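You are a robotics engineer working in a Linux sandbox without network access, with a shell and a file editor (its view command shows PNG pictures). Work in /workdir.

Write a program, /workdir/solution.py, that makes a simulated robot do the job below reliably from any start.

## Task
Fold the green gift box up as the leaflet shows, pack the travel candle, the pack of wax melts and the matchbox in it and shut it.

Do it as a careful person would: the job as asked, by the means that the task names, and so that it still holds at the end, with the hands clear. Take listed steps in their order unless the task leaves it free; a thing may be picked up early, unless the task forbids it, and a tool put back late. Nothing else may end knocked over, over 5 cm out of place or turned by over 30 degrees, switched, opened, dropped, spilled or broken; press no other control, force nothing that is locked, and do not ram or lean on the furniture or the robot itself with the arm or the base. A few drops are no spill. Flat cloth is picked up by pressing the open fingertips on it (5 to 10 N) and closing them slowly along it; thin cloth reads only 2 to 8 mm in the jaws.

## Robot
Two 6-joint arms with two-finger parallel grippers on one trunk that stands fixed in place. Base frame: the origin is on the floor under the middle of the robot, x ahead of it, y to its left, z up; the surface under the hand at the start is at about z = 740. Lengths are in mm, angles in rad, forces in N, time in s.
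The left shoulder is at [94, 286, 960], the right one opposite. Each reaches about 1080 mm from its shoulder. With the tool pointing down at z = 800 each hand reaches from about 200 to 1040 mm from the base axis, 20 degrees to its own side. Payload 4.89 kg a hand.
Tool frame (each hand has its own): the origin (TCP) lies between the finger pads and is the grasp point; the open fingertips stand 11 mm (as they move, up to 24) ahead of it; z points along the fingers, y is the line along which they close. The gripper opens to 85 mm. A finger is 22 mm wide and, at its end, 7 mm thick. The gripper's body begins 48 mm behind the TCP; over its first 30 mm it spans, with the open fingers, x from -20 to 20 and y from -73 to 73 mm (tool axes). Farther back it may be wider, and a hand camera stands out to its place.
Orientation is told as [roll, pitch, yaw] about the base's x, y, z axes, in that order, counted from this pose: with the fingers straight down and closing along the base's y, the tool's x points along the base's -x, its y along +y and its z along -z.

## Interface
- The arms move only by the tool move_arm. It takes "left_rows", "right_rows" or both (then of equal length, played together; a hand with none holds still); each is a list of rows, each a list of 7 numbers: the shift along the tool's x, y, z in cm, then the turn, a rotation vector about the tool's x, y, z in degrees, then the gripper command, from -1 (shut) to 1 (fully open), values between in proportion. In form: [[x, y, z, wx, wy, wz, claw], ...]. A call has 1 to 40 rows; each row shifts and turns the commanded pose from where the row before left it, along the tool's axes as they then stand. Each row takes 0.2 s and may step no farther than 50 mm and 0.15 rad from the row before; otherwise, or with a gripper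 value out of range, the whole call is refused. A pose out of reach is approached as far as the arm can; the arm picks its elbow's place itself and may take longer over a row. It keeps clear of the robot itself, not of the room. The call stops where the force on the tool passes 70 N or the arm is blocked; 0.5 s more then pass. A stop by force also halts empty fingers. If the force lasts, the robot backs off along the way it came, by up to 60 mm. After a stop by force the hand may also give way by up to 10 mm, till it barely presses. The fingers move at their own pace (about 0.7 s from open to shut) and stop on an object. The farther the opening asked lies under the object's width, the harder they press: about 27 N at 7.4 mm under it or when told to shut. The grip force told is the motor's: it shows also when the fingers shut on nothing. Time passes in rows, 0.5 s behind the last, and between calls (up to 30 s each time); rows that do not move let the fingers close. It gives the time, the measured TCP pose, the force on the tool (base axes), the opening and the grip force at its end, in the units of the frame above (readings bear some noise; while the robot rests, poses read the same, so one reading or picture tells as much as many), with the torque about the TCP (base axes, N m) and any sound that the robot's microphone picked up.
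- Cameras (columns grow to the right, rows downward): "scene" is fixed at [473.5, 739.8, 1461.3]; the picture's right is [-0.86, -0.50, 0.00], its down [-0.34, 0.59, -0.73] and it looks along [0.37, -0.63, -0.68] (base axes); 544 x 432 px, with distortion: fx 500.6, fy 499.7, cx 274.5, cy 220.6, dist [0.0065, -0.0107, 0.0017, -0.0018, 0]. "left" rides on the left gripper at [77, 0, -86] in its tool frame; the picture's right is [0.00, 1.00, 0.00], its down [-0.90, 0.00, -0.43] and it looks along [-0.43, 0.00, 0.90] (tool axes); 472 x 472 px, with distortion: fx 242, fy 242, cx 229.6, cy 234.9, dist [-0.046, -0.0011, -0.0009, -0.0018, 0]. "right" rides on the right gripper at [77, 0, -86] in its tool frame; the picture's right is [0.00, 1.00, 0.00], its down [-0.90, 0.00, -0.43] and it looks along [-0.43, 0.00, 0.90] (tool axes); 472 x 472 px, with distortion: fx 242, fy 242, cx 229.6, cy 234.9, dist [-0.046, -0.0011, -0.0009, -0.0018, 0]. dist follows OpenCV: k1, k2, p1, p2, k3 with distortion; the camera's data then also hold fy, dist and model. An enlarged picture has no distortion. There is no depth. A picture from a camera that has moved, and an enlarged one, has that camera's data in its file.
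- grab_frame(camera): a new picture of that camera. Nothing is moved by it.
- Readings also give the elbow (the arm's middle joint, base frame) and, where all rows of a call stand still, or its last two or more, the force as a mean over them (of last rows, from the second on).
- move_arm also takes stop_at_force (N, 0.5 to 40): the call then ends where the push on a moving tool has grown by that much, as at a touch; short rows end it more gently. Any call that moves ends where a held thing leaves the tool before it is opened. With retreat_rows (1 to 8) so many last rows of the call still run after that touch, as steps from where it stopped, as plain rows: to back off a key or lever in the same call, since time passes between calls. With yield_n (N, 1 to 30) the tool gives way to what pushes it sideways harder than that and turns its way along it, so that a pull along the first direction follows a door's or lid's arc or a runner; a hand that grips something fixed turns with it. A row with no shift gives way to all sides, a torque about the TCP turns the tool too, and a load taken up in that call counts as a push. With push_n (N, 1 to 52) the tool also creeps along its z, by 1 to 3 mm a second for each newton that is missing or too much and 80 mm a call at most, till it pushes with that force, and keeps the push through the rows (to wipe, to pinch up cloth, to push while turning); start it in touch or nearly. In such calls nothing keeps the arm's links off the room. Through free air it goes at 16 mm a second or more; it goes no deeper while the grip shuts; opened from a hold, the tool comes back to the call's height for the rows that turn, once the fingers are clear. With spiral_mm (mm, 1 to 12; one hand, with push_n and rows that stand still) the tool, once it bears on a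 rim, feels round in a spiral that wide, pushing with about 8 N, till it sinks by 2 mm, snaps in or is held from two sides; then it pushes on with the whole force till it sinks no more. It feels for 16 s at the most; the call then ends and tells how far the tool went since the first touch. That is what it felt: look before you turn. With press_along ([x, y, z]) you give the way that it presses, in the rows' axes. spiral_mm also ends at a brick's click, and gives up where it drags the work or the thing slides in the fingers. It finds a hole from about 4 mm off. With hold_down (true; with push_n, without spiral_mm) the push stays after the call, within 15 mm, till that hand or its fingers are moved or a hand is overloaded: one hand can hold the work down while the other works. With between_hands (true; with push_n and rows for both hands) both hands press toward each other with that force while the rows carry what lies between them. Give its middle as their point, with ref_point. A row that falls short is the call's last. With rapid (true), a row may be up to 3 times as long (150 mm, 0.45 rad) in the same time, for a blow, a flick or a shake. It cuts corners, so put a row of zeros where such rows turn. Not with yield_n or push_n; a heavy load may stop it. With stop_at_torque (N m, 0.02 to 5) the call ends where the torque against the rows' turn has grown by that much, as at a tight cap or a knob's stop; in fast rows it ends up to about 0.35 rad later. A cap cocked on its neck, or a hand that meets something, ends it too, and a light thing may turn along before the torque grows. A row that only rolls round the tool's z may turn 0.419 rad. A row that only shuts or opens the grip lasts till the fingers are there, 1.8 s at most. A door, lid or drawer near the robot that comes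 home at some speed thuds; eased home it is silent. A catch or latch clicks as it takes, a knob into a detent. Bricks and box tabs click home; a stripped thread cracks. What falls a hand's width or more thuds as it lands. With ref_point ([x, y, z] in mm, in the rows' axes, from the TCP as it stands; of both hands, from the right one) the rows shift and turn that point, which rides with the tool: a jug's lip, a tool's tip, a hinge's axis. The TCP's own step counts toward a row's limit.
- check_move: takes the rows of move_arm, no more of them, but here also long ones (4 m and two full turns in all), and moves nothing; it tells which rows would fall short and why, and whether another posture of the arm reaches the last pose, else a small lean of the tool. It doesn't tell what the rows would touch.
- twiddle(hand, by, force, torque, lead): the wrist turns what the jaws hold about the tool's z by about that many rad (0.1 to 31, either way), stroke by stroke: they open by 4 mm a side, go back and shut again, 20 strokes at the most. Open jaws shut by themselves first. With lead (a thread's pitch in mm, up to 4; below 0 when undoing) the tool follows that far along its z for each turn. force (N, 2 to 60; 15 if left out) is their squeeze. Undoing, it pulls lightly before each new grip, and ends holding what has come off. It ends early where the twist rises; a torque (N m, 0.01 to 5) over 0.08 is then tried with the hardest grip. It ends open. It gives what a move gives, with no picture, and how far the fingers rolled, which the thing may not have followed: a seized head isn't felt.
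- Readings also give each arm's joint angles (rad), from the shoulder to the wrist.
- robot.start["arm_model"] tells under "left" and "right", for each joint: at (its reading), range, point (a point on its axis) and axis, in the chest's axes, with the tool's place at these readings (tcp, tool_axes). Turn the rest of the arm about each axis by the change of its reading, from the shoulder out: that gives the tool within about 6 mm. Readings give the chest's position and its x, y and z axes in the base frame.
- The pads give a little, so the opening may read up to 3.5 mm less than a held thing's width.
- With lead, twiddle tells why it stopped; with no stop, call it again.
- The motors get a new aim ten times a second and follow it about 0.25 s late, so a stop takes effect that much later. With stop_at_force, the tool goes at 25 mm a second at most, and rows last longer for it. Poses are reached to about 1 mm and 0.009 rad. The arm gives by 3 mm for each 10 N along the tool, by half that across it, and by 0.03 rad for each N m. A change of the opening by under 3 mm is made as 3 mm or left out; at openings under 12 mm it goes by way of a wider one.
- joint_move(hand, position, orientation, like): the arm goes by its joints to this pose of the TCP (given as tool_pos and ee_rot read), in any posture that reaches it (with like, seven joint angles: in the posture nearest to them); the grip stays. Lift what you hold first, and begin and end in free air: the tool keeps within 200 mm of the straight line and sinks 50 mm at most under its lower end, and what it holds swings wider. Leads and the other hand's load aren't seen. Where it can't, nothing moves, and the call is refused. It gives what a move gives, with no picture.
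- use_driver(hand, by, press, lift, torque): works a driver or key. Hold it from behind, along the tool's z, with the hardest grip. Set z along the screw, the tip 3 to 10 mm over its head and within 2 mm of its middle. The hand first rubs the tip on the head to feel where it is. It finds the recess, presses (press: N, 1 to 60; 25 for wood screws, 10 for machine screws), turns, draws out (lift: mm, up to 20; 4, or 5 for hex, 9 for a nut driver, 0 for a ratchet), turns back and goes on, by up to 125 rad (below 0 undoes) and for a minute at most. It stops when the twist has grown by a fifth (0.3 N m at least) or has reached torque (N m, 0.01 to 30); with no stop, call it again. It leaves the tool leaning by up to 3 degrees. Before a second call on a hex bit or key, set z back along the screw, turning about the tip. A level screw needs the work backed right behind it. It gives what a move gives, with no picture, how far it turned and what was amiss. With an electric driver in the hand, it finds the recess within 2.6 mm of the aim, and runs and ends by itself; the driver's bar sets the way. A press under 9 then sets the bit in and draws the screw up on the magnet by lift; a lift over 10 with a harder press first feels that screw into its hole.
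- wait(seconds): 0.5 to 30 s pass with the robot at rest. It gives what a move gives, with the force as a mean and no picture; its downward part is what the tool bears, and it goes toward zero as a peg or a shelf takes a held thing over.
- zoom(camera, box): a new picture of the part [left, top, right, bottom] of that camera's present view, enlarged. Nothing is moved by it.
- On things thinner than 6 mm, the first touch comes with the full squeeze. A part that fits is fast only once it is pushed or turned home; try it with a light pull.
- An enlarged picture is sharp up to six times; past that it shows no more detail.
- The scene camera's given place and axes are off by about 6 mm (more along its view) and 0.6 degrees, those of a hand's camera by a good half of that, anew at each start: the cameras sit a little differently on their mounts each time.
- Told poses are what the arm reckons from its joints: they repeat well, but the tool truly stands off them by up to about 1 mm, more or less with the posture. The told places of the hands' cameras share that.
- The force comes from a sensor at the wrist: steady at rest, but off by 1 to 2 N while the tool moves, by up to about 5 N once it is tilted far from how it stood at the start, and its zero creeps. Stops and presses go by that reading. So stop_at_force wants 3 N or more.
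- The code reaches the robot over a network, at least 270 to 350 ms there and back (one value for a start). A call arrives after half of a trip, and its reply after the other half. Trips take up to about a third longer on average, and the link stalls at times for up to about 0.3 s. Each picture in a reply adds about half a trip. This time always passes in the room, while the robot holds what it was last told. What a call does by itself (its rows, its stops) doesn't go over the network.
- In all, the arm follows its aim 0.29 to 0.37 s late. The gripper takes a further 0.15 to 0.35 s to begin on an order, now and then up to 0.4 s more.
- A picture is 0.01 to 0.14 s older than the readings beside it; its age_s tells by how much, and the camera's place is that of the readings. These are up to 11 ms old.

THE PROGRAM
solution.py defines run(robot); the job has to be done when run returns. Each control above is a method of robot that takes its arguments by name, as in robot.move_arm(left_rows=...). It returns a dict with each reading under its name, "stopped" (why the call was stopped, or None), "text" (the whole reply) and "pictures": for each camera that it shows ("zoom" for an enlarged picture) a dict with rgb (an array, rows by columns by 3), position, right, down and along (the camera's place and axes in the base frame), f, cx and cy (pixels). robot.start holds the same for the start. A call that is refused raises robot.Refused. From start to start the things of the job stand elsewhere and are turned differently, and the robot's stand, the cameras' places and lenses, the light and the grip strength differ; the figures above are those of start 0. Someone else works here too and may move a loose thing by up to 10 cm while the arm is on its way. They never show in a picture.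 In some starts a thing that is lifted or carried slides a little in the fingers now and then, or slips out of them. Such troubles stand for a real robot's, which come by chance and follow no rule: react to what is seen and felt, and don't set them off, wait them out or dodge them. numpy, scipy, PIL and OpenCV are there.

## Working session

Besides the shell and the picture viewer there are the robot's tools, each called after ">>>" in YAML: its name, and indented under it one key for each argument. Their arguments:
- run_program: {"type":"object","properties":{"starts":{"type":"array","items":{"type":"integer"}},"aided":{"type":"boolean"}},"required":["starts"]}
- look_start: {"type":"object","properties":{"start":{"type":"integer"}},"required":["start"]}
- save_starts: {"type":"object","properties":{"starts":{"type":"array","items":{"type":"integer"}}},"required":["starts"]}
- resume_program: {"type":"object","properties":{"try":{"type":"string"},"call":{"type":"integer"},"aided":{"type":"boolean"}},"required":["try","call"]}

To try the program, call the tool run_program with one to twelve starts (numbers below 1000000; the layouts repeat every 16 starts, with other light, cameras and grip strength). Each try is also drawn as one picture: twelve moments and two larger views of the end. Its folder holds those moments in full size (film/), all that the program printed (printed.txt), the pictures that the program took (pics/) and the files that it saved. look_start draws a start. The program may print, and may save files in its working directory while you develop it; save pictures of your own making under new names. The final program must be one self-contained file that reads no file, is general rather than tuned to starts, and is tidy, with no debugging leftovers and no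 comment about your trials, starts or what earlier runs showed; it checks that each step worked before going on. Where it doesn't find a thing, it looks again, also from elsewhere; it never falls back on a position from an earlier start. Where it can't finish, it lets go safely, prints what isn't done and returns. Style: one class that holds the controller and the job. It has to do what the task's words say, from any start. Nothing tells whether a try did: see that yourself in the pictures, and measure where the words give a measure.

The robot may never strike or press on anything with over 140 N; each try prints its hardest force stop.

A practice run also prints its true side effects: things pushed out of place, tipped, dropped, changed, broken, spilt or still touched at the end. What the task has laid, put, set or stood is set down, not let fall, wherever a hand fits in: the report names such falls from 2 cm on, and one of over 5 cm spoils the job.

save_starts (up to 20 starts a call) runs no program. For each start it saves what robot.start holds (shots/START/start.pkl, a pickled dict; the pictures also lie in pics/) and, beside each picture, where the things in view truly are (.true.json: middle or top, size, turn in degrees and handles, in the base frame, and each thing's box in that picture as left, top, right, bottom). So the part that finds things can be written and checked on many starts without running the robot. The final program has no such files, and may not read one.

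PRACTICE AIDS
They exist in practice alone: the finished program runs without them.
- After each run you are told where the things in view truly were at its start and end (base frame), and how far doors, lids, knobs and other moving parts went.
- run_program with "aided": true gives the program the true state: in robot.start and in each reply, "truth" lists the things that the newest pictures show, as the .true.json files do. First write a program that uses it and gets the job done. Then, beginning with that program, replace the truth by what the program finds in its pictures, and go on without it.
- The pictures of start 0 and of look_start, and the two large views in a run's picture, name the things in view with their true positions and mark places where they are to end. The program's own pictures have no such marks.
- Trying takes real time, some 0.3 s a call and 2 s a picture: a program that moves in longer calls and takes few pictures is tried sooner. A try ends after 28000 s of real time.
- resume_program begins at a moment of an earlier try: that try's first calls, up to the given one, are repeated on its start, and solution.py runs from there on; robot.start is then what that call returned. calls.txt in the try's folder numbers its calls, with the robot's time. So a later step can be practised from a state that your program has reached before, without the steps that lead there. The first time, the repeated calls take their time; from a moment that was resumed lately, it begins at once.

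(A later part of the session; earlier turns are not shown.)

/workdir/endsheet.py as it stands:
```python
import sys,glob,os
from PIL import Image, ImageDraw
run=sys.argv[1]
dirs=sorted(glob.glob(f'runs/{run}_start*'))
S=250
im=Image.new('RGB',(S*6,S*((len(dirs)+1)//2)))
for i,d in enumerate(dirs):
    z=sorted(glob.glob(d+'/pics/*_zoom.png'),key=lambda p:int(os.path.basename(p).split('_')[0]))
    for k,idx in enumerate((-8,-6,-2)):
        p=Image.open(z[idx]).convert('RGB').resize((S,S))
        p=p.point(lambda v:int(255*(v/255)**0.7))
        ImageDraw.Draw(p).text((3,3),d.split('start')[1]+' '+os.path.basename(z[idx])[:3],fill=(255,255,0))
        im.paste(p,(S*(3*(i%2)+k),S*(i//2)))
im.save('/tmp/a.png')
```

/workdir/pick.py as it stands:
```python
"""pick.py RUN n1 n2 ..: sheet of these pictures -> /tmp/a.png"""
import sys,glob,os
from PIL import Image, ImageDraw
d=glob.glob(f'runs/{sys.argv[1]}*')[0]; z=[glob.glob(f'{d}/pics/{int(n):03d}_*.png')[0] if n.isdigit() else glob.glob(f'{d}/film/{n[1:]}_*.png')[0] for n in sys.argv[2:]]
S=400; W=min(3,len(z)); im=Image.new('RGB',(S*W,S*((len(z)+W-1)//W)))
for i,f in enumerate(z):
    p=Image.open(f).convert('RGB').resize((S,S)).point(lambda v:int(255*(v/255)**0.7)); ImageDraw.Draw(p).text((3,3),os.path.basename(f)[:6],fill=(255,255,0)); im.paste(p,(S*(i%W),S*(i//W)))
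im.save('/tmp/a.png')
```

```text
truly, at the start (base frame, mm): green gift box middle [721.0, 20.0, 741.0], turned -88.0 degrees; travel candle middle [937.0, 387.0, 753.0], turned 25.0 degrees; green gift box inside top [725.0, 21.0, 742.0], turned -88.0 degrees; pack of wax melts middle [914.0, -263.0, 749.0], turned -16.0 degrees; matchbox middle [844.0, -174.0, 748.0], turned 133.0 degrees; green gift box left inner wall middle [715.0, 205.0, 741.0], turned to 0.0 degrees (shut 90.0, open 0.0); green gift box left wall top middle [716.0, 174.0, 741.0], turned to 0.0 degrees (shut 90.0, open 0.0); green gift box left front ear middle [635.0, 130.0, 741.0], turned to -0.0 degrees (shut 90.0, open 0.0); green gift box left outer wall middle [717.0, 141.0, 741.0], turned to -0.0 degrees (shut 90.0, open 0.0); green gift box right inner wall middle [727.0, -165.0, 741.0], turned to 0.0 degrees (shut 90.0, open 0.0); green gift box right wall top middle [726.0, -133.0, 741.0], turned to 0.0 degrees (shut 90.0, open 0.0); green gift box left back ear middle [799.0, 135.0, 741.0], turned to 0.0 degrees (shut 90.0, open 0.0); green gift box right outer wall middle [725.0, -100.0, 741.0], turned to -0.0 degrees (shut 90.0, open 0.0); green gift box right front ear middle [643.0, -94.0, 741.0], turned to -0.0 degrees (shut 90.0, open 0.0); green gift box front wall middle [638.0, 18.0, 741.0], turned to 0.0 degrees (shut 90.0, open 0.0); green gift box right back ear middle [806.0, -89.0, 741.0], turned to 0.0 degrees (shut 90.0, open 0.0)
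truly, at the end (base frame, mm): green gift box middle [691.0, 41.0, 741.0], turned -89.0 degrees; travel candle middle [706.0, -6.0, 755.0], turned 23.0 degrees; green gift box inside top [695.0, 41.0, 742.0], turned -89.0 degrees; pack of wax melts middle [695.0, 91.0, 751.0], turned -2.0 degrees; matchbox middle [676.0, 43.0, 750.0], turned -179.0 degrees; green gift box right wall top middle [692.0, -48.0, 801.0], turned to 89.2 degrees (shut 90.0, open 0.0); green gift box right front ear middle [662.0, -48.0, 770.0], turned to 90.0 degrees (shut 90.0, open 0.0); green gift box right outer wall middle [693.0, -50.0, 771.0], turned to 89.6 degrees (shut 90.0, open 0.0); green gift box right lid wing middle [692.0, -41.0, 777.0], turned to 91.4 degrees (shut 90.0, open 0.0); green gift box right inner wall middle [692.0, -46.0, 772.0], turned to 91.1 degrees (shut 90.0, open 0.0); green gift box right back ear middle [722.0, -47.0, 769.0], turned to 90.0 degrees (shut 90.0, open 0.0); green gift box lid middle [691.0, 41.0, 799.0], turned to 91.1 degrees (shut 90.0, open 0.0); green gift box front wall middle [637.0, 40.0, 771.0], turned to 89.4 degrees (shut 90.0, open 0.0); green gift box tuck flap middle [639.0, 40.0, 770.0], turned to 88.5 degrees (shut 90.0, open 0.0); green gift box back wall middle [744.0, 42.0, 771.0], turned to 91.0 degrees (shut 90.0, open 0.0); green gift box left wall top middle [690.0, 129.0, 801.0], turned to 89.7 degrees (shut 90.0, open 0.0)
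truly, parts that move: green gift box left inner wall turns from 90 (shut) to 0 (open) degrees: 0 at the start, 0 to 95.7 on the way, 90.4 at the end; green gift box left wall top turns from 90 (shut) to 0 (open) degrees: 0 at the start, 0 to 101 on the way, 89.7 at the end; green gift box left front ear turns from 90 (shut) to 0 (open) degrees: -0 at the start, -1.3 to 155.5 on the way, 89.5 at the end; green gift box left outer wall turns from 90 (shut) to 0 (open) degrees: -0 at the start, -0.6 to 90.6 on the way, 89.6 at the end; green gift box right inner wall turns from 90 (shut) to 0 (open) degrees: 0 at the start, 0 to 106.7 on the way, 91.1 at the end; green gift box right wall top turns from 90 (shut) to 0 (open) degrees: 0 at the start, 0 to 101.5 on the way, 89.2 at the end; green gift box left back ear turns from 90 (shut) to 0 (open) degrees: 0 at the start, 0 to 160.7 on the way, 89.5 at the end; green gift box right outer wall turns from 90 (shut) to 0 (open) degrees: -0 at the start, -0.4 to 90.5 on the way, 89.6 at the end
The box is folded, packed and shut.

start 621: the program ran to its end; ended at 1066 s after 363 calls; force stops 0; side effects: none; picture: runs/069_start621/film.png
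truly, at the start (base frame, mm): green gift box middle [639.0, -489.0, 741.0], turned -83.0 degrees; travel candle middle [901.0, -233.0, 753.0], turned 76.0 degrees; green gift box inside top [643.0, -489.0, 742.0], turned -83.0 degrees; pack of wax melts middle [407.0, -792.0, 749.0], turned -95.0 degrees; matchbox middle [459.0, -533.0, 748.0], turned 36.0 degrees; green gift box left inner wall middle [617.0, -306.0, 741.0], turned to 0.0 degrees (shut 90.0, open 0.0); green gift box left wall top middle [621.0, -337.0, 741.0], turned to 0.0 degrees (shut 90.0, open 0.0); green gift box left front ear middle [544.0, -388.0, 741.0], turned to -0.0 degrees (shut 90.0, open 0.0); green gift box front wall middle [556.0, -499.0, 741.0], turned to 0.0 degrees (shut 90.0, open 0.0); green gift box left outer wall middle [625.0, -369.0, 741.0], turned to -0.0 degrees (shut 90.0, open 0.0); green gift box right front ear middle [570.0, -610.0, 741.0], turned to -0.0 degrees (shut 90.0, open 0.0); green gift box left back ear middle [707.0, -369.0, 741.0], turned to 0.0 degrees (shut 90.0, open 0.0); green gift box right outer wall middle [653.0, -610.0, 741.0], turned to -0.0 degrees (shut 90.0, open 0.0); green gift box left lid wing middle [792.0, -366.0, 741.0], turned to 0.0 degrees (shut 90.0, open 0.0)
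truly, at the end (base frame, mm): green gift box middle [570.0, -385.0, 741.0], turned -100.0 degrees; travel candle middle [575.0, -434.0, 755.0], turned 143.0 degrees; green gift box inside top [574.0, -386.0, 742.0], turned -100.0 degrees; green gift box left wall top middle [586.0, -298.0, 801.0], turned to 88.9 degrees (shut 90.0, open 0.0); green gift box left outer wall middle [587.0, -296.0, 771.0], turned to 89.6 degrees (shut 90.0, open 0.0); green gift box left lid wing middle [585.0, -305.0, 777.0], turned to 91.0 degrees (shut 90.0, open 0.0); green gift box left inner wall middle [586.0, -300.0, 772.0], turned to 91.2 degrees (shut 90.0, open 0.0); green gift box left front ear middle [556.0, -293.0, 770.0], turned to 89.5 degrees (shut 90.0, open 0.0); green gift box left back ear middle [615.0, -304.0, 769.0], turned to 89.8 degrees (shut 90.0, open 0.0); green gift box lid middle [570.0, -385.0, 799.0], turned to 91.1 degrees (shut 90.0, open 0.0); green gift box right wall top middle [554.0, -473.0, 801.0], turned to 88.6 degrees (shut 90.0, open 0.0); green gift box front wall middle [517.0, -376.0, 771.0], turned to 89.3 degrees (shut 90.0, open 0.0); green gift box tuck flap middle [519.0, -376.0, 770.0], turned to 88.5 degrees (shut 90.0, open 0.0); green gift box back wall middle [622.0, -395.0, 771.0], turned to 91.0 degrees (shut 90.0, open 0.0); green gift box right outer wall middle [554.0, -475.0, 771.0], turned to 89.6 degrees (shut 90.0, open 0.0); green gift box right inner wall middle [555.0, -470.0, 772.0], turned to 91.3 degrees (shut 90.0, open 0.0)
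truly, parts that move: green gift box left inner wall turns from 90 (shut) to 0 (open) degrees: 0 at the start, 0 to 98.3 on the way, 91.2 at the end; green gift box left wall top turns from 90 (shut) to 0 (open) degrees: 0 at the start, 0 to 94.8 on the way, 88.9 at the end; green gift box left front ear turns from 90 (shut) to 0 (open) degrees: -0 at the start, -1.3 to 155.4 on the way, 89.5 at the end; green gift box front wall turns from 90 (shut) to 0 (open) degrees: 0 at the start, -17.1 to 140.7 on the way, 89.3 at the end; green gift box left outer wall turns from 90 (shut) to 0 (open) degrees: -0 at the start, -0 to 90.8 on the way, 89.6 at the end; green gift box right front ear turns from 90 (shut) to 0 (open) degrees: -0 at the start, -3.5 to 155.5 on the way, 89.5 at the end; green gift box left back ear turns from 90 (shut) to 0 (open) degrees: 0 at the start, 0 to 161.4 on the way, 89.8 at the end; green gift box right outer wall turns from 90 (shut) to 0 (open) degrees: -0 at the start, -0 to 90.4 on the way, 89.6 at the end
Stopped, as the lid does not stay shut. Not done: shut the lid.

start 622: the program ran to its end; ended at 1026 s after 339 calls; force stops 0; side effects: none; picture: runs/069_start622/film.png
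truly, at the start (base frame, mm): green gift box middle [760.0, -353.0, 741.0], turned -86.0 degrees; travel candle middle [986.0, -86.0, 753.0], turned -27.0 degrees; green gift box inside top [764.0, -353.0, 742.0], turned -86.0 degrees; pack of wax melts middle [638.0, -646.0, 749.0], turned -127.0 degrees; matchbox middle [565.0, -361.0, 748.0], turned 120.0 degrees; green gift box right front ear middle [686.0, -470.0, 741.0], turned to -0.0 degrees (shut 90.0, open 0.0); green gift box left inner wall middle [747.0, -168.0, 741.0], turned to 0.0 degrees (shut 90.0, open 0.0); green gift box front wall middle [677.0, -359.0, 741.0], turned to 0.0 degrees (shut 90.0, open 0.0); green gift box left wall top middle [749.0, -200.0, 741.0], turned to 0.0 degrees (shut 90.0, open 0.0); green gift box left front ear middle [670.0, -247.0, 741.0], turned to -0.0 degrees (shut 90.0, open 0.0); green gift box right inner wall middle [773.0, -538.0, 741.0], turned to 0.0 degrees (shut 90.0, open 0.0); green gift box right wall top middle [770.0, -506.0, 741.0], turned to 0.0 degrees (shut 90.0, open 0.0); green gift box right outer wall middle [768.0, -474.0, 741.0], turned to -0.0 degrees (shut 90.0, open 0.0); green gift box left outer wall middle [751.0, -232.0, 741.0], turned to -0.0 degrees (shut 90.0, open 0.0)
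truly, at the end (base frame, mm): green gift box middle [570.0, -409.0, 741.0], turned -100.0 degrees; travel candle middle [575.0, -457.0, 755.0], turned -79.0 degrees; green gift box inside top [574.0, -410.0, 742.0], turned -100.0 degrees; matchbox middle [556.0, -402.0, 750.0], turned 170.0 degrees; green gift box right wall top middle [555.0, -497.0, 801.0], turned to 87.5 degrees (shut 90.0, open 0.0); green gift box right lid wing middle [556.0, -490.0, 777.0], turned to 90.3 degrees (shut 90.0, open 0.0); green gift box right outer wall middle [555.0, -499.0, 771.0], turned to 89.6 degrees (shut 90.0, open 0.0); green gift box right inner wall middle [555.0, -494.0, 772.0], turned to 92.5 degrees (shut 90.0, open 0.0); green gift box right front ear middle [525.0, -491.0, 770.0], turned to 89.5 degrees (shut 90.0, open 0.0); green gift box right back ear middle [584.0, -502.0, 769.0], turned to 89.5 degrees (shut 90.0, open 0.0); green gift box lid middle [570.0, -409.0, 799.0], turned to 91.1 degrees (shut 90.0, open 0.0); green gift box tuck flap middle [519.0, -401.0, 770.0], turned to 88.5 degrees (shut 90.0, open 0.0); green gift box front wall middle [517.0, -400.0, 771.0], turned to 89.4 degrees (shut 90.0, open 0.0); green gift box back wall middle [622.0, -418.0, 771.0], turned to 91.0 degrees (shut 90.0, open 0.0); green gift box left wall top middle [585.0, -322.0, 801.0], turned to 89.4 degrees (shut 90.0, open 0.0); green gift box left outer wall middle [585.0, -320.0, 771.0], turned to 89.6 degrees (shut 90.0, open 0.0)
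truly, parts that move: green gift box right front ear turns from 90 (shut) to 0 (open) degrees: -0 at the start, -4.7 to 156.4 on the way, 89.5 at the end; green gift box left inner wall turns from 90 (shut) to 0 (open) degrees: 0 at the start, 0 to 96.5 on the way, 90.9 at the end; green gift box front wall turns from 90 (shut) to 0 (open) degrees: 0 at the start, -15.5 to 141.9 on the way, 89.4 at the end; green gift box left wall top turns from 90 (shut) to 0 (open) degrees: 0 at the start, 0 to 103.5 on the way, 89.4 at the end; green gift box left front ear turns from 90 (shut) to 0 (open) degrees: -0 at the start, -1.3 to 154.4 on the way, 89.5 at the end; green gift box right inner wall turns from 90 (shut) to 0 (open) degrees: 0 at the start, 0 to 97.4 on the way, 92.5 at the end; green gift box right wall top turns from 90 (shut) to 0 (open) degrees: 0 at the start, 0 to 102.2 on the way, 87.5 at the end; green gift box right outer wall turns from 90 (shut) to 0 (open) degrees: -0 at the start, -0.5 to 90.4 on the way, 89.6 at the end
The box is folded, packed and shut.

start 623: the program ran to its end; ended at 990 s after 345 calls; force stops 0; side effects: none; picture: runs/069_start623/film.png
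truly, at the start (base frame, mm): green gift box middle [755.0, 193.0, 741.0], turned -33.0 degrees; travel candle middle [685.0, 551.0, 753.0], turned 175.0 degrees; green gift box inside top [758.0, 196.0, 742.0], turned -33.0 degrees; pack of wax melts middle [877.0, -54.0, 749.0], turned -110.0 degrees; matchbox middle [779.0, -209.0, 748.0], turned -56.0 degrees; green gift box left lid wing middle [757.0, 390.0, 741.0], turned to 0.0 degrees (shut 90.0, open 0.0); green gift box left back ear middle [706.0, 322.0, 741.0], turned to 0.0 degrees (shut 90.0, open 0.0); green gift box left inner wall middle [600.0, 293.0, 741.0], turned to -0.0 degrees (shut 90.0, open 0.0); green gift box left wall top middle [626.0, 276.0, 741.0], turned to -0.0 degrees (shut 90.0, open 0.0); green gift box left outer wall middle [654.0, 258.0, 741.0], turned to -0.0 degrees (shut 90.0, open 0.0); green gift box lid middle [845.0, 332.0, 741.0], turned to -0.0 degrees (shut 90.0, open 0.0); green gift box back wall middle [801.0, 263.0, 741.0], turned to -0.0 degrees (shut 90.0, open 0.0); green gift box tuck flap middle [888.0, 399.0, 741.0], turned to -0.0 degrees (shut 90.0, open 0.0); green gift box left front ear middle [617.0, 184.0, 741.0], turned to -0.0 degrees (shut 90.0, open 0.0); green gift box front wall middle [711.0, 123.0, 741.0], turned to 0.0 degrees (shut 90.0, open 0.0); green gift box right lid wing middle [934.0, 277.0, 741.0], turned to 0.0 degrees (shut 90.0, open 0.0)
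truly, at the end (base frame, mm): green gift box middle [696.0, 199.0, 741.0], turned -89.0 degrees; travel candle middle [713.0, 152.0, 755.0], turned 150.0 degrees; green gift box inside top [700.0, 199.0, 742.0], turned -89.0 degrees; pack of wax melts middle [705.0, 251.0, 751.0], turned -3.0 degrees; green gift box right wall top middle [697.0, 110.0, 801.0], turned to 88.4 degrees (shut 90.0, open 0.0); green gift box right back ear middle [726.0, 111.0, 769.0], turned to 90.0 degrees (shut 90.0, open 0.0); green gift box right outer wall middle [697.0, 108.0, 771.0], turned to 89.6 degrees (shut 90.0, open 0.0); green gift box right lid wing middle [696.0, 117.0, 777.0], turned to 90.9 degrees (shut 90.0, open 0.0); green gift box right inner wall middle [697.0, 112.0, 772.0], turned to 91.9 degrees (shut 90.0, open 0.0); green gift box right front ear middle [667.0, 110.0, 770.0], turned to 90.0 degrees (shut 90.0, open 0.0); green gift box lid middle [696.0, 199.0, 799.0], turned to 91.0 degrees (shut 90.0, open 0.0); green gift box back wall middle [748.0, 200.0, 771.0], turned to 91.1 degrees (shut 90.0, open 0.0); green gift box left wall top middle [694.0, 288.0, 801.0], turned to 88.7 degrees (shut 90.0, open 0.0); green gift box tuck flap middle [644.0, 198.0, 770.0], turned to 88.6 degrees (shut 90.0, open 0.0); green gift box front wall middle [642.0, 198.0, 771.0], turned to 89.3 degrees (shut 90.0, open 0.0); green gift box left back ear middle [724.0, 288.0, 769.0], turned to 89.5 degrees (shut 90.0, open 0.0)
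truly, parts that move: green gift box left lid wing turns from 90 (shut) to 0 (open) degrees: 0 at the start, 0 to 156.1 on the way, 92.3 at the end; green gift box left back ear turns from 90 (shut) to 0 (open) degrees: 0 at the start, 0 to 160.8 on the way, 89.5 at the end; green gift box left inner wall turns from 90 (shut) to 0 (open) degrees: -0 at the start, -0 to 106.4 on the way, 91.5 at the end; green gift box left wall top turns from 90 (shut) to 0 (open) degrees: -0 at the start, -0 to 101.3 on the way, 88.7 at the end; green gift box left outer wall turns from 90 (shut) to 0 (open) degrees: -0 at the start, -1 to 90.4 on the way, 89.6 at the end; green gift box lid turns from 90 (shut) to 0 (open) degrees: -0 at the start, -25.1 to 91 on the way, 91 at the end; green gift box back wall turns from 90 (shut) to 0 (open) degrees: -0 at the start, -0.5 to 138 on the way, 91.1 at the end; green gift box tuck flap turns from 90 (shut) to 0 (open) degrees: -0 at the start, -0.4 to 120.5 on the way, 88.6 at the end
The pack of wax melts has slipped from the right hand.
The box is folded, packed and shut.
```

```bash
cd /workdir; python3 endsheet.py 069 && cp /tmp/a.png /tmp/end069.png; ls runs/069_start621/pics/*_zoom.png | xargs -n1 basename | cut -c1-3 | tail -14 | tr '\n' ' '; tail -60 runs/069_start621/calls.txt | tr '\n' ';'; python3 pick.py 069_start621 $(ls runs/069_start621/pics/*_zoom.png | xargs -n1 basename | cut -c1-3 | tail -9); cat offl.py
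```

```text
336 337 348 349 362 363 374 375 390 391 398 399 407 408 304 867.6 s zoom;305 875.1 s move_arm;306 878.5 s move_arm;307 880.6 s move_arm;308 882.7 s move_arm;309 884.1 s move_arm;310 889.8 s move_arm;311 895.9 s move_arm;312 906.7 s wait;313 909.7 s move_arm;314 911.5 s move_arm;315 916.7 s move_arm;316 917.1 s zoom;317 917.6 s zoom;318 923.6 s move_arm;319 925.0 s move_arm;320 927.3 s move_arm;321 932.5 s move_arm;322 941.4 s wait;323 943.5 s move_arm;324 945.5 s move_arm;325 946.9 s move_arm;326 952.2 s move_arm;327 952.5 s zoom;328 953.0 s zoom;329 955.9 s move_arm;330 957.2 s move_arm;331 961.8 s move_arm;332 963.1 s move_arm;333 965.2 s move_arm;334 967.1 s move_arm;335 971.3 s move_arm;336 980.3 s move_arm;337 986.8 s move_arm;338 989.3 s move_arm;339 991.5 s move_arm;340 1000.4 s wait;341 1004.0 s move_arm;342 1004.4 s zoom;343 1004.9 s zoom;344 1009.3 s move_arm;345 1012.6 s move_arm;346 1015.2 s move_arm;347 1016.5 s move_arm;348 1025.4 s wait;349 1029.0 s move_arm;350 1029.3 s zoom;351 1029.8 s zoom;352 1034.3 s move_arm;353 1037.9 s move_arm;354 1040.4 s move_arm;355 1041.8 s move_arm;356 1050.7 s wait;357 1054.3 s move_arm;358 1054.6 s zoom;359 1055.2 s zoom;360 1057.9 s move_arm;361 1059.5 s move_arm;362 1062.5 s move_arm;363 1066.2 s move_arm;"""offline views from a run's pics folder"""
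import sys, glob, json
from PIL import Image
from job import *
np.set_printoptions(precision=1, suppress=True, linewidth=200)
def bare():
    j = GiftBoxJob.__new__(GiftBoxJob); j.mount = {c: np.eye(4) for c in ('scene', 'left', 'right')}; j.angles = {}; j.arm = lambda h: np.zeros((1, 0, 4)); return j
def pic(j, run, n, camera):
    f = glob.glob(f'/workdir/runs/{run}/pics/{n:03d}_*.png')[0]; d = json.load(open(f[:-3]+'json')); d['rgb'] = np.array(Image.open(f).convert('RGB'))
    return j.view(camera, d)
```

View /tmp/a.png

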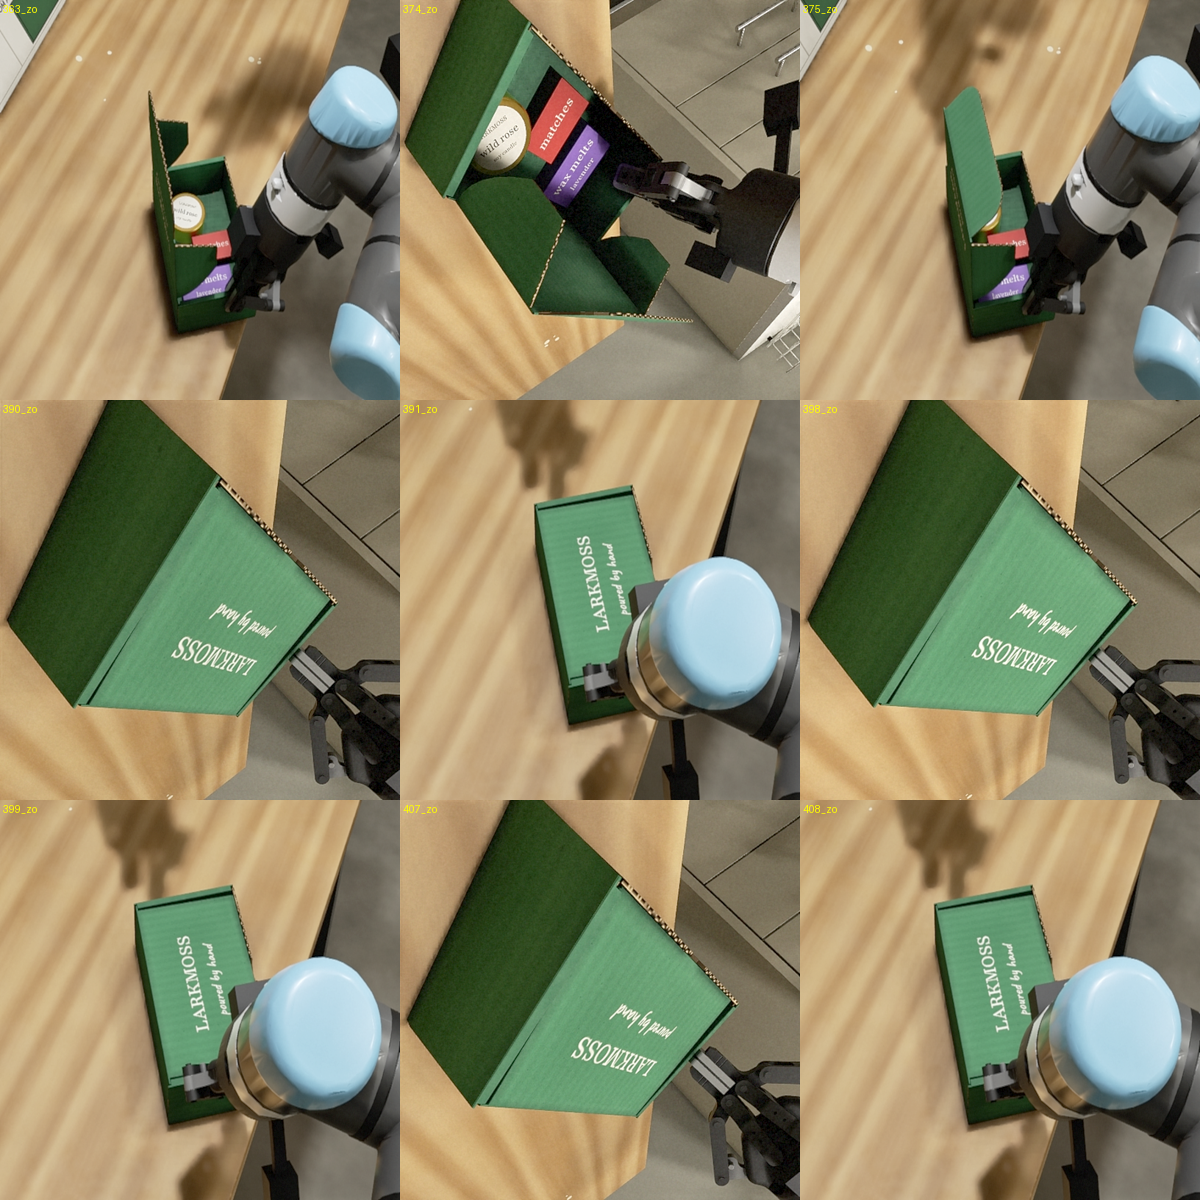

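```bash
cd /workdir && sed -n 835,1100p solution.py
```

```text
    # ------------------------------------------------------------------ seeing

    def view(self, camera, picture=None):
        """A picture, with how much redder and bluer than green, and how bright, each pixel is. The arms are
        blacked out."""
        picture = picture or self.robot.grab_frame(camera=camera)["pictures"][camera]
        light = np.log(cv2.GaussianBlur(picture["rgb"].astype(np.float32), (0, 0), 0.7) + 8)
        colour = np.dstack([light[..., 0] - light[..., 1], light[..., 2] - light[..., 1], np.exp(light.max(2))])
        view = dict(picture, camera=camera, colour=colour, told=camera_pose(picture))
        around = np.array([(cos(a) * cos(b), sin(a) * cos(b), sin(b)) for a in range(0, 360, 45) for b in (-60, 0, 60)])
        for hand in HANDS:
            for ball in self.arm(hand)[0, :FIRST_HAND_BALL if hand == camera else FIRST_FINGER_BALL]:
                shell = ball[:3] + around * (ball[3] * 1.15 + 4)
                if carry(np.linalg.inv(view["told"]), shell)[:, 2].min() > 15:
                    cv2.fillConvexPoly(colour, cv2.convexHull(np.int32(self.project(view, shell))), (0, 0, 0))
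        return view

    def close_up(self, camera, target, radius):
        """An enlarged view of what lies within `radius` of the target."""
        picture = self.first_pictures[camera]
        told = camera_pose(picture) if camera == "scene" else self.pose(camera) @ self.on_hand[camera]
        middle = self.project(dict(picture, camera=camera, told=told), target)
        half, size = picture["f"] * radius / np.linalg.norm(target - told[:3, 3]), vec(*picture["rgb"].shape[1::-1])
        half = np.minimum(half, size / 2)
        middle = np.clip(middle, half, size - half)
        box = [int(edge) for edge in np.r_[middle - half, middle + half]]
        return self.view(camera, self.robot.zoom(camera=camera, box=box)["pictures"]["zoom"])

    def look(self, hand, target, radius, way, distance, camera=(0, 0, 0)):
        """A close-up of the target from about `distance` away in the direction `way`, if it can be with the camera on
        the hand's side `camera`; None if the hand gets nowhere near."""
        ways = np.array([unit(way)] + [(cos(a) * cos(up), sin(a) * cos(up), sin(up))
                                       for up in (25, 38, 51, 64, 77) for a in range(0, 360, 20 + 20 * (up > 70))])
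        poses, costs = [], []
        for towards, share in itertools.product(ways[ways @ ways[0] > 0.4], (1, 0.8, 1.3)):
            aimed = tool((0, 0, 0), -towards, X + 0.1 * Y)[:3, :3]
            for roll in range(0, 360, 30):
                axes = aimed @ turn(UP, roll)
                poses.append(rigid(target + towards * distance * share - axes @ HAND_CAMERA, axes))
                costs.append(5 * np.linalg.norm(towards - ways[0]) + 4 * abs(share - 1) - 3 * axes[:, 0] @ camera)
        joints = solve_arm(hand, poses)
        costs = np.where(joints[:, 2] > 0.4, costs + abs(joints - self.joints(hand)) @ LEVERS / 700, np.inf)
        near, beside, tries = self.loose_points(), self.arm(OTHER[hand]), 0
        for k in np.argsort(costs)[:min(400, np.isfinite(costs).sum())]:
            arm = place_arm(hand, joints[k], self.jaw[hand])[1]
            sight = as_balls(np.linspace(carry(poses[k], HAND_CAMERA), target, 8)[:-2], 20)
            hindered = OTHER[hand] in self.busy and min(room_between(arm, beside) - 25, room_between(beside, sight)) < 0
            if self.room(arm, near) > 30 and not hindered and tries < 4:
                try:
                    self.travel(hand, poses[k])
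                except RuntimeError:
                    tries += 1
                    continue
                self.make_way(OTHER[hand], sight + (0, 0, 0, 40))
                return self.close_up(hand, target, radius)
        return None

    def eye(self, view):
        return view["told"] @ self.mount[view["camera"]]

    def project(self, view, points):
        local = carry(np.linalg.inv(self.eye(view)), points)
        x, y = (local[..., k] / np.maximum(local[..., 2], 1e-3) for k in (0, 1))
        x, y = np.clip(x, -1.6, 1.6), np.clip(y, -1.6, 1.6)
        k1, k2, p1, p2, k3 = view.get("dist", np.zeros(5))
        r2 = x * x + y * y
        gain = 1 + r2 * (k1 + r2 * (k2 + r2 * k3))
        x, y = x * gain + 2 * p1 * x * y + p2 * (r2 + 2 * x * x), y * gain + p1 * (r2 + 2 * y * y) + 2 * p2 * x * y
        return np.stack([view["cx"] + view["f"] * x, view["cy"] + view.get("fy", view["f"]) * y], axis=-1)

    @staticmethod
    def sample(view, pixels):
        return cv2.remap(view["colour"], pixels.astype(np.float32), None, cv2.INTER_LINEAR)

    def colours(self, view, points):
        return self.sample(view, self.project(view, points))

    def find_table(self, views):
        """Sets the table's frame (x along the near edge, y away from the robot) and its ends."""
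        points = grid(np.arange(0, 1500, 5.0), np.arange(-1300, 1300, 5.0), TABLE_Z)
        seen = [self.colours(view, points) for view in views]
        wood = np.any([cv2.morphologyEx(np.uint8(is_wood(c)), cv2.MORPH_OPEN, disc(3)) for c in seen], axis=0)
        card = np.any([is_card(c) for c in seen], axis=0)
        count, labels, stats, _ = cv2.connectedComponentsWithStats(
            cv2.morphologyEx(np.uint8(wood | card), cv2.MORPH_CLOSE, disc(4)))
        if count < 2 or stats[1:, cv2.CC_STAT_AREA].max() < 4000:
            return False
        top = (labels == 1 + stats[1:, cv2.CC_STAT_AREA].argmax()) & (cv2.morphologyEx(np.uint8(wood), cv2.MORPH_CLOSE, disc(4)) > 0)
        floor = np.any([c[..., 2] > 30 for c in seen], axis=0) & ~card & ~top
        rim = points[top & (cv2.erode(np.uint8(top), disc(1)) == 0) & (cv2.dilate(np.uint8(floor), disc(1)) > 0)]
        best = 0
        for heading in np.arange(-160, -20, 0.5):
            axes = turn(UP, heading)
            depth, (low, high) = rim @ axes[:, 1], np.percentile(points[top][::7] @ axes, (1, 99), axis=0)
            for offset in np.arange(low[1] - 30, low[1] + 30, 3):
                on_edge = abs(depth - offset) < 6
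                # The near edge is one of the long sides.
                if on_edge.sum() > best and (high - low).argmax() == 0:
                    best, edge = on_edge.sum(), rim[on_edge, :2]
        if best < 50:
            return False
        dx, dy, x, y = cv2.fitLine(np.float32(edge), cv2.DIST_HUBER, 0, 0.01, 0.01).ravel()
        self.table = flat(x, y, np.degrees(np.arctan2(dy, dx)) + 180 * (dy > 0), TABLE_Z)
        self.ends = np.percentile(carry(np.linalg.inv(self.table), points[top])[:, 0], [0.3, 99.7])
        return True

    def find_edge(self, view):
        """Sets the table's frame more exactly, by a view of its near edge from above."""
        xs, ys = np.arange(*self.ends, 4.0), np.arange(-50, 50.0)
        colour = self.colours(view, carry(self.table, grid(xs, ys)))
        wood = np.float32(is_wood(colour))
        floor = (1 - wood) * ~is_card(colour) * (colour[..., 2] > 25)
        step = cv2.blur(wood, (1, 13))[13:] * cv2.blur(floor, (1, 13))[:-13]
        seen = step.max(0) > 0.7
        if seen.sum() < 40:
            return False
        edge = np.c_[xs, ys[step.argmax(0)] + 6.5][seen]
        dx, dy, x, y = cv2.fitLine(np.float32(edge), cv2.DIST_HUBER, 0, 0.01, 0.01).ravel()
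        self.table = self.table @ flat(0, y - x * dy / dx, np.degrees(np.arctan(dy / dx)))
        return True

    def find_clutter(self, views):
        """Notes where anything but the card and the three things stands on the table. Its far strip is left alone."""
        cells = grid(np.arange(self.ends[0] + 40, self.ends[1] - 40, 5.0), np.arange(60, 550, 5.0))
        points = carry(self.table, cells)
        seen = [self.colours(view, points) for view in views]
        free = [is_wood(c) for c in seen] + [np.linalg.norm(points - pose[:3, 3], axis=2) < 65 for pose in self.things.values()]
        free.append(cKDTree(self.loose_points()).query(points)[0] < 30)
        taken = np.any([c[..., 2] > 30 for c in seen], axis=0) & ~np.any(free, axis=0)
        taken = cv2.morphologyEx(np.uint8(taken), cv2.MORPH_OPEN, disc(3)) > 0
        self.clutter = cKDTree(np.vstack([cells[taken], cells[-1]])[:, :2])

    def find_blank(self, views):
        """The rough pose of the flat blank, or None."""
        xs, ys = np.arange(0, 1500, 6.0), np.arange(-1200, 1200, 6.0)
        seen = [self.colours(view, grid(xs, ys, TABLE_Z + CARD)) for view in views]
        votes = np.float32(np.where(np.any([is_wood(c) for c in seen], axis=0), -1,
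                                    np.any([is_card(c) for c in seen], axis=0)))
        best, pose = 0.55, None
        for heading in range(0, 360, 4):
            shape = np.zeros((101, 101), np.float32)
            for name in PANELS:
                cv2.fillPoly(shape, [np.int32(np.round(carry(flat(300, 300, heading), outline_of(name))[:, :2] / 6))], 1)
            _, score, _, (column, row) = cv2.minMaxLoc(cv2.filter2D(votes, -1, shape / shape.sum(),
                                                                    borderType=cv2.BORDER_CONSTANT))
            if score > best:
                best, pose = score, flat(xs[column], ys[row], heading, TABLE_Z)
        return pose

    def silhouette(self, view, box, angles, scale=1.0):
        shape = np.zeros(np.int32(scale * vec(*view["colour"].shape[:2])), np.uint8)
        for name in PANELS:
            corners = self.project(view, carry(box @ folded(name, angles), outline_of(name)))
            cv2.fillPoly(shape, [np.int32(corners * scale * 8)], 1, shift=3)
        return shape

    def search_box(self, views, creases):
        """Shifts, turns and bends the model until it covers the green in the views best. Returns pose and angles."""
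        def unpack(values):
            bent = {name: self.angles.get(name, 0.0) + change for name, change in zip(creases, values[3:])}
            return self.box @ flat(*values[:3]), {**self.angles, **bent}

        def cover(values):
            total = sum((vote * self.silhouette(view, *unpack(values), 0.3)).sum() for view, vote in zip(views, votes))
            return total / green - 1e-4 * abs(values).sum()

        votes = [cv2.resize(np.float32(np.where(is_card(view["colour"]), 1, -1.0 * (view["colour"][..., 2] > 32))),
                            self.silhouette(view, self.box, {}, 0.3).shape[::-1], interpolation=cv2.INTER_AREA)
                 for view in views]
        green = sum(np.maximum(vote, 0).sum() for vote in votes) + 1
        values = np.zeros(3 + len(creases))
        best = cover(values)
        for step in (4, 40, 40, 16, 16, 16, 6, 6):
            for change in np.diag([1, 1, 0.4] + [1] * len(creases)) * step:
                for trial in (values + change, values - change):
                    score = cover(trial)
                    if score > best:
                        best, values = score, trial
        return unpack(values)

    def outline_matches(self, view, box, angles, reach):
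        """Pairs the card's outline, as the model has it, with green edges up to `reach` pixels away. Gives the
        matched points' indices, edge pixels and outward normals, and how many points were in plain view."""
        frames = {name: box @ folded(name, angles) for name in PANELS}
        shape = self.silhouette(view, box, angles)
        pixels, ahead = (self.project(view, np.vstack([carry(frames[name], points + step * ways)
                                                       for name, (points, ways) in EDGES.items()])) for step in (0, 1))
        normals = unit((ahead - pixels)[:, ::-1] * (1, -1) + 1e-9)
        sides = np.float32(pixels[:, None] + normals[:, None] * vec(-5, -2.5, 2.5, 5)[:, None])
        covered = cv2.remap(shape, sides, None, cv2.INTER_NEAREST) > 0
        index = np.flatnonzero((covered == (1, 1, 0, 0)).all(1) | (covered == (0, 0, 1, 1)).all(1))
        if len(index) == 0:
            return index, pixels[index], normals[index], 0
        pixels, normals = pixels[index], normals[index] * np.where(covered[index, :1], 1, -1)
        steps = np.arange(-reach - 3, reach + 3.1, 0.5)
        colour = self.sample(view, pixels[:, None] + normals[:, None] * steps[:, None])
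        card, lit = is_card(colour), colour[..., 2] > 32
        green = np.clip(0.1 - colour[..., 0], 0, 0.5)
        fall = green[:, :-12] + green[:, 3:-9] - green[:, 9:-3] - green[:, 12:]
        fall *= card[:, :-12] & ~card[:, 12:] & lit[:, 12:]
        at = (fall * (1 - 0.4 * abs(steps[6:-6]) / reach)).argmax(1)
        rows = np.arange(len(index))[:, None]
        found = fall[rows[:, 0], at] > 0.3
        slope = np.maximum(0, -np.diff(green[rows, at[:, None] + np.arange(13)])) ** 2 + 1e-9
        offset = steps[at] + slope @ (np.arange(12) / 2 + 0.25) / slope.sum(1)
        middle = len(steps) // 2
        plain = (lit | card)[:, middle - 6] & lit[:, middle + 6]
        return index[found], (pixels + normals * offset[:, None])[found], normals[found], plain.sum()

    def fit_box(self, views, box, angles, creases, cameras):
        """Fits the box's pose, the named creases and the named cameras' mounts to the card's outline in the views.
        Returns the pose, the angles and the share of the outline that agrees."""
        def unpack(values):
            for camera, error in zip(cameras, values[4 + len(creases):].reshape(-1, 6)):
                self.mount[camera] = rigid(error[:3], cv2.Rodrigues(np.radians(error[3:]))[0])
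            bent = {name: angles.get(name, 0.0) + change for name, change in zip(creases, values[4:])}
            return box @ flat(*values[:3]), {**angles, **bent}

        def misses(values):
            pose, bent = unpack(values)
            points = np.vstack([carry(pose @ folded(name, bent), EDGES[name][0]) for name in PANELS])
            return np.concatenate([dot(self.project(view, points[index]) - pixels, normals) + values[3]
                                   for view, (index, pixels, normals, _) in zip(views, matches)])

        def cost(values):
            miss = misses(values)
            return np.r_[np.sign(miss) * scale * np.sqrt(np.log1p((miss / scale) ** 2)), 2 * values / spread]

        spread = np.r_[60, 60, 20, 0.5, [12] * len(creases), np.tile([3, 3, 3, 0.35, 0.35, 0.35], len(cameras))]
        values = np.zeros(len(spread))
        for reach in (20, 10, 6, 4):
            matches, scale = [self.outline_matches(view, *unpack(values), reach) for view in views], reach / 4
            values = least_squares(cost, values, max_nfev=15).x
        agree = np.sum(abs(misses(values)) < 2.5) / max(60, sum(match[3] for match in matches))
        return *unpack(values), agree

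    def locate_box(self, *vantages, creases=()):
        """Measures the box's pose and the named creases. A vantage is a hand, the direction in the box's frame that
        it looks from, and optionally the side for its camera. Where the views don't agree with the model, the hands
        look again from farther away."""
        points = card_points(self.angles)
        middle = (points.min(0) + points.max(0)) / 2
        radius = np.linalg.norm(points - middle, axis=1).max() + 20
        for farther, swing, enough in ((1, 0, 0.65), (1.35, 35, 0.6), (1.35, -35, 0.55), (1, 0, 0.5)):
            target, axes, views = carry(self.box, middle), self.box[:3, :3] @ turn(UP, swing), []
            for hand, way, *camera in vantages:
                views.append(self.look(hand, target, radius * farther, axes @ way, (200 + 0.75 * radius) * farther,
                                       *(axes @ side for side in camera)))
            views = [view for view in views if view] + [self.close_up("scene", target, radius * farther + 40)]
            if farther > 1 and self.angles.get("back", 0) < 10:
                blank = self.find_blank(views)
                self.box = self.box if blank is None else blank
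            mounts, cameras = dict(self.mount), [] if self.calibrated else sorted({view["camera"] for view in views})
            box, angles, agree = self.fit_box(views, *self.search_box(views, creases), creases, cameras)
            if agree > enough:
                self.note_box(box)
                self.angles = angles
                return views
            self.mount = mounts
        raise RuntimeError("the box cannot be made out")

    def note_box(self, box):
        """What is packed moves with the box."""
        self.things.update({name: box @ within(self.box, self.things[name]) for name in self.packed})
        self.box = box
```

```bash
cd /workdir && sed -n 70,140p dev.py; for f in runs/05[37]*/log.txt runs/06[37]*/log.txt; do echo -n "$f: "; awk '/=== 9/ {on=1} on && /box|fit/ && !/^\[/' $f | cut -c1-150 | tr '\n' '|'; echo; done
```

```text
        b = s.spy.truth.get('green gift box'); return None if b is None else flat(*b['centre'][:2], b['yaw'], TABLE_Z)
    def plan(s):
        super().plan(); W = lambda p: '(%.0f,%.0f,%.0f)' % (*within(s.table, p)[:2, 3], heading_of(within(s.table, p)))
        log(f'table {heading_of(s.table):.1f} d={s.table[:2,3]@s.table[:2,1]:.0f} ends {s.ends} clutter {s.clutter.n} blank {W(s.box)} '+' '.join(map(W,s.places.values())), s.holder, s.closer, s.swing)
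    def keep(s, tag, views, *more):
        pickle.dump(([{k: v.astype('f2') if k == 'colour' else v for k, v in w.items()} for w in views if w], dict(s.mount), s.spy.truth, *more), open(f'v_{s.spy.n}_{tag}.pkl', 'wb'))
    def search_box(s, views, creases):
        s.keep('box', views, s.box, dict(s.angles), creases); return super().search_box(views, creases)
    def find_clutter(s, views):
        s.keep('survey', views, s.table, s.ends, s.box, s.things); return super().find_clutter(views)
    def fit_box(s, views, box, angles, creases, cameras):
        b, a, q = super().fit_box(views, box, angles, creases, cameras); T = s.spy.truth; t = s.true_box()
        err = '' if t is None else 'err %.1f,%.1f,%.1f' % (*within(t, b)[:2, 3], heading_of(within(t, b)))
        log(f'   fit[{s.spy.n}] {len(views)}v q={q:.2f} {err}', *(f"{MINE[c]} {a[c]:.0f}/{T.get(MINE[c], {}).get('now', np.nan) if MINE[c] in s.spy.fresh else np.nan:.0f}" for c in creases))
        if s.cheat and t is not None and not cameras:
            return t, {**a, **{c: T[MINE[c]]['now'] for c in creases if MINE[c] in T}}, 1
        return b, a, q
    def spot_things(s, names, views, near=None):
        s.keep('thing', views, list(names), near, s.table, s.ends); ok = super().spot_things(names, views, near); T = s.spy.truth
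        log(f'   spot[{s.spy.n}]', ok, *(f"{n.split()[-1]} {(s.things[n][:2,3]-T[n]['centre'][:2]).round(1)}"+('' if n == CANDLE else f" {wrap(2*(heading_of(s.things[n])-T[n]['yaw']))/2:.0f}") for n in names if n in s.things and n in T))
        return ok
    def take(s, name, hand, grip, width):
        s.grip = grip; s.dev = np.zeros(3); return super().take(name, hand, grip, width)
    def send(s, h, goals, options):
        r = super().send(h, goals, options)
        if s.load[h] in s.spy.fresh:
            t = s.spy.truth[s.load[h]]; want = s.pose(h) @ np.linalg.inv(s.grip); e = carry(np.linalg.inv(want), t['centre'])
            if np.abs(e-s.dev).max() > 3.5 or t.get('tilt', 0) > 6: log(f'    in hand {e} tilt {t.get("tilt",0)}'); s.dev = e
        e = s.pose(h)[:3, 3]-s.aim[h][:3, 3]; a = np.degrees(np.linalg.norm(turn_between(s.pose(h), s.aim[h])))
        if 'push_n' not in options and (np.linalg.norm(e) > 7 or a > 2): log(f'    {h} off by {e} {a:.1f}deg')
        return r
runs/053_start220/log.txt:    fit[307] 2v q=0.86 err 1.1,-0.2,0.0 LID 90/91 TUCK 90/88|
runs/053_start300/log.txt:    fit[296] 2v q=0.91 err -0.5,0.9,0.2 LID 90/91 TUCK 90/89|
runs/053_start301/log.txt:    fit[335] 2v q=0.81 err -0.3,0.3,-0.1 LID 90/91 TUCK 90/88|
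runs/053_start302/log.txt:    fit[345] 2v q=0.86 err -0.9,-0.4,-0.1 LID 90/91 TUCK 90/89|
runs/053_start303/log.txt:    fit[314] 2v q=0.90 err -2.1,1.0,0.7 LID 90/91 TUCK 90/88|
runs/053_start304/log.txt:    fit[323] 2v q=0.99 err -0.3,0.8,0.7 LID 90/91 TUCK 90/88|
runs/053_start305/log.txt:    fit[330] 2v q=0.89 err 1.4,0.4,0.7 LID 90/91 TUCK 90/89|
runs/053_start306/log.txt:    fit[311] 2v q=0.89 err -0.5,-0.3,-0.0 LID 90/91 TUCK 90/89|
runs/053_start307/log.txt:    fit[351] 2v q=0.93 err -0.9,0.3,0.2 LID 90/91 TUCK 90/88|
runs/053_start308/log.txt:    fit[333] 2v q=0.94 err 1.2,0.6,0.9 LID 90/91 TUCK 90/88|
runs/053_start309/log.txt:    fit[312] 2v q=0.82 err 1.7,0.9,0.7 LID 90/91 TUCK 90/89|
runs/053_start310/log.txt:    fit[320] 2v q=0.97 err 1.4,0.7,0.1 LID 90/91 TUCK 90/89|
runs/057_start403/log.txt:    fit[355] 2v q=0.91 err -0.8,-0.5,-0.2 LID 90/91 TUCK 90/88|
runs/057_start404/log.txt:    fit[321] 2v q=0.89 err 0.8,1.5,-0.1 LID 90/91 TUCK 90/88|
runs/057_start405/log.txt:    fit[325] 2v q=0.86 err 0.4,0.2,0.9 LID 90/91 TUCK 90/89|
runs/057_start415/log.txt:    fit[326] 2v q=0.77 err -1.2,1.8,0.3 LID 90/91 TUCK 90/89|
runs/063_start301/log.txt:    fit[341] 2v q=0.83 err -0.0,1.0,0.4 LID 90/91 TUCK 90/89|
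runs/063_start404/log.txt:    fit[334] 2v q=0.86 err 0.3,1.2,0.4 LID 90/91 TUCK 90/89|
runs/063_start405/log.txt:    fit[312] 2v q=0.83 err -0.9,-0.1,0.4 LID 90/91 TUCK 90/89|
runs/063_start408/log.txt:    fit[331] 2v q=0.86 err -2.0,0.8,-0.1 LID 90/91 TUCK 90/89|
runs/063_start421/log.txt:    fit[314] 2v q=0.81 err 0.3,-0.9,-0.2 LID 90/91 TUCK 90/88|
runs/063_start430/log.txt:    fit[355] 2v q=0.88 err -3.1,-0.6,-0.8 LID 90/91 TUCK 90/88|
runs/067_start512/log.txt:    fit[304] 2v q=0.79 err 0.3,-1.3,-1.6 LID 90/91 TUCK 90/88|
runs/067_start513/log.txt:    fit[344] 2v q=0.73 err -2.4,0.6,0.6 LID 90/91 TUCK 90/88|
runs/067_start514/log.txt:    fit[310] 2v q=0.84 err -0.1,-0.9,-0.2 LID 90/91 TUCK 90/88|
runs/067_start515/log.txt:    fit[356] 2v q=0.90 err 1.5,0.5,-0.4 LID 90/91 TUCK 90/89|
runs/067_start517/log.txt:    fit[318] 2v q=0.95 err -0.4,1.4,0.4 LID 90/91 TUCK 90/89|
runs/067_start518/log.txt:    fit[341] 2v q=0.79 err -2.8,-0.7,-0.8 LID 90/91 TUCK 90/89|
runs/067_start520/log.txt:    fit[315] 2v q=0.85 err -1.5,1.7,0.8 LID 86/91 TUCK 90/88|
runs/067_start521/log.txt:    fit[359] 2v q=0.82 err -1.6,-0.7,0.0 LID 90/91 TUCK 90/88|
runs/067_start525/log.txt:    fit[346] 2v q=0.85 err 0.6,-1.3,-0.5 LID 90/91 TUCK 90/89|
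runs/067_start526/log.txt:    fit[340] 2v q=0.93 err -0.6,0.7,-0.9 LID 90/91 TUCK 90/89|
runs/067_start536/log.txt:    fit[308] 2v q=0.85 err -1.3,-0.6,0.4 LID 90/91 TUCK 90/89|
runs/067_start541/log.txt:    fit[364] 2v q=0.78 err -1.1,-0.3,-0.1 LID 90/91 TUCK 90/88|
```

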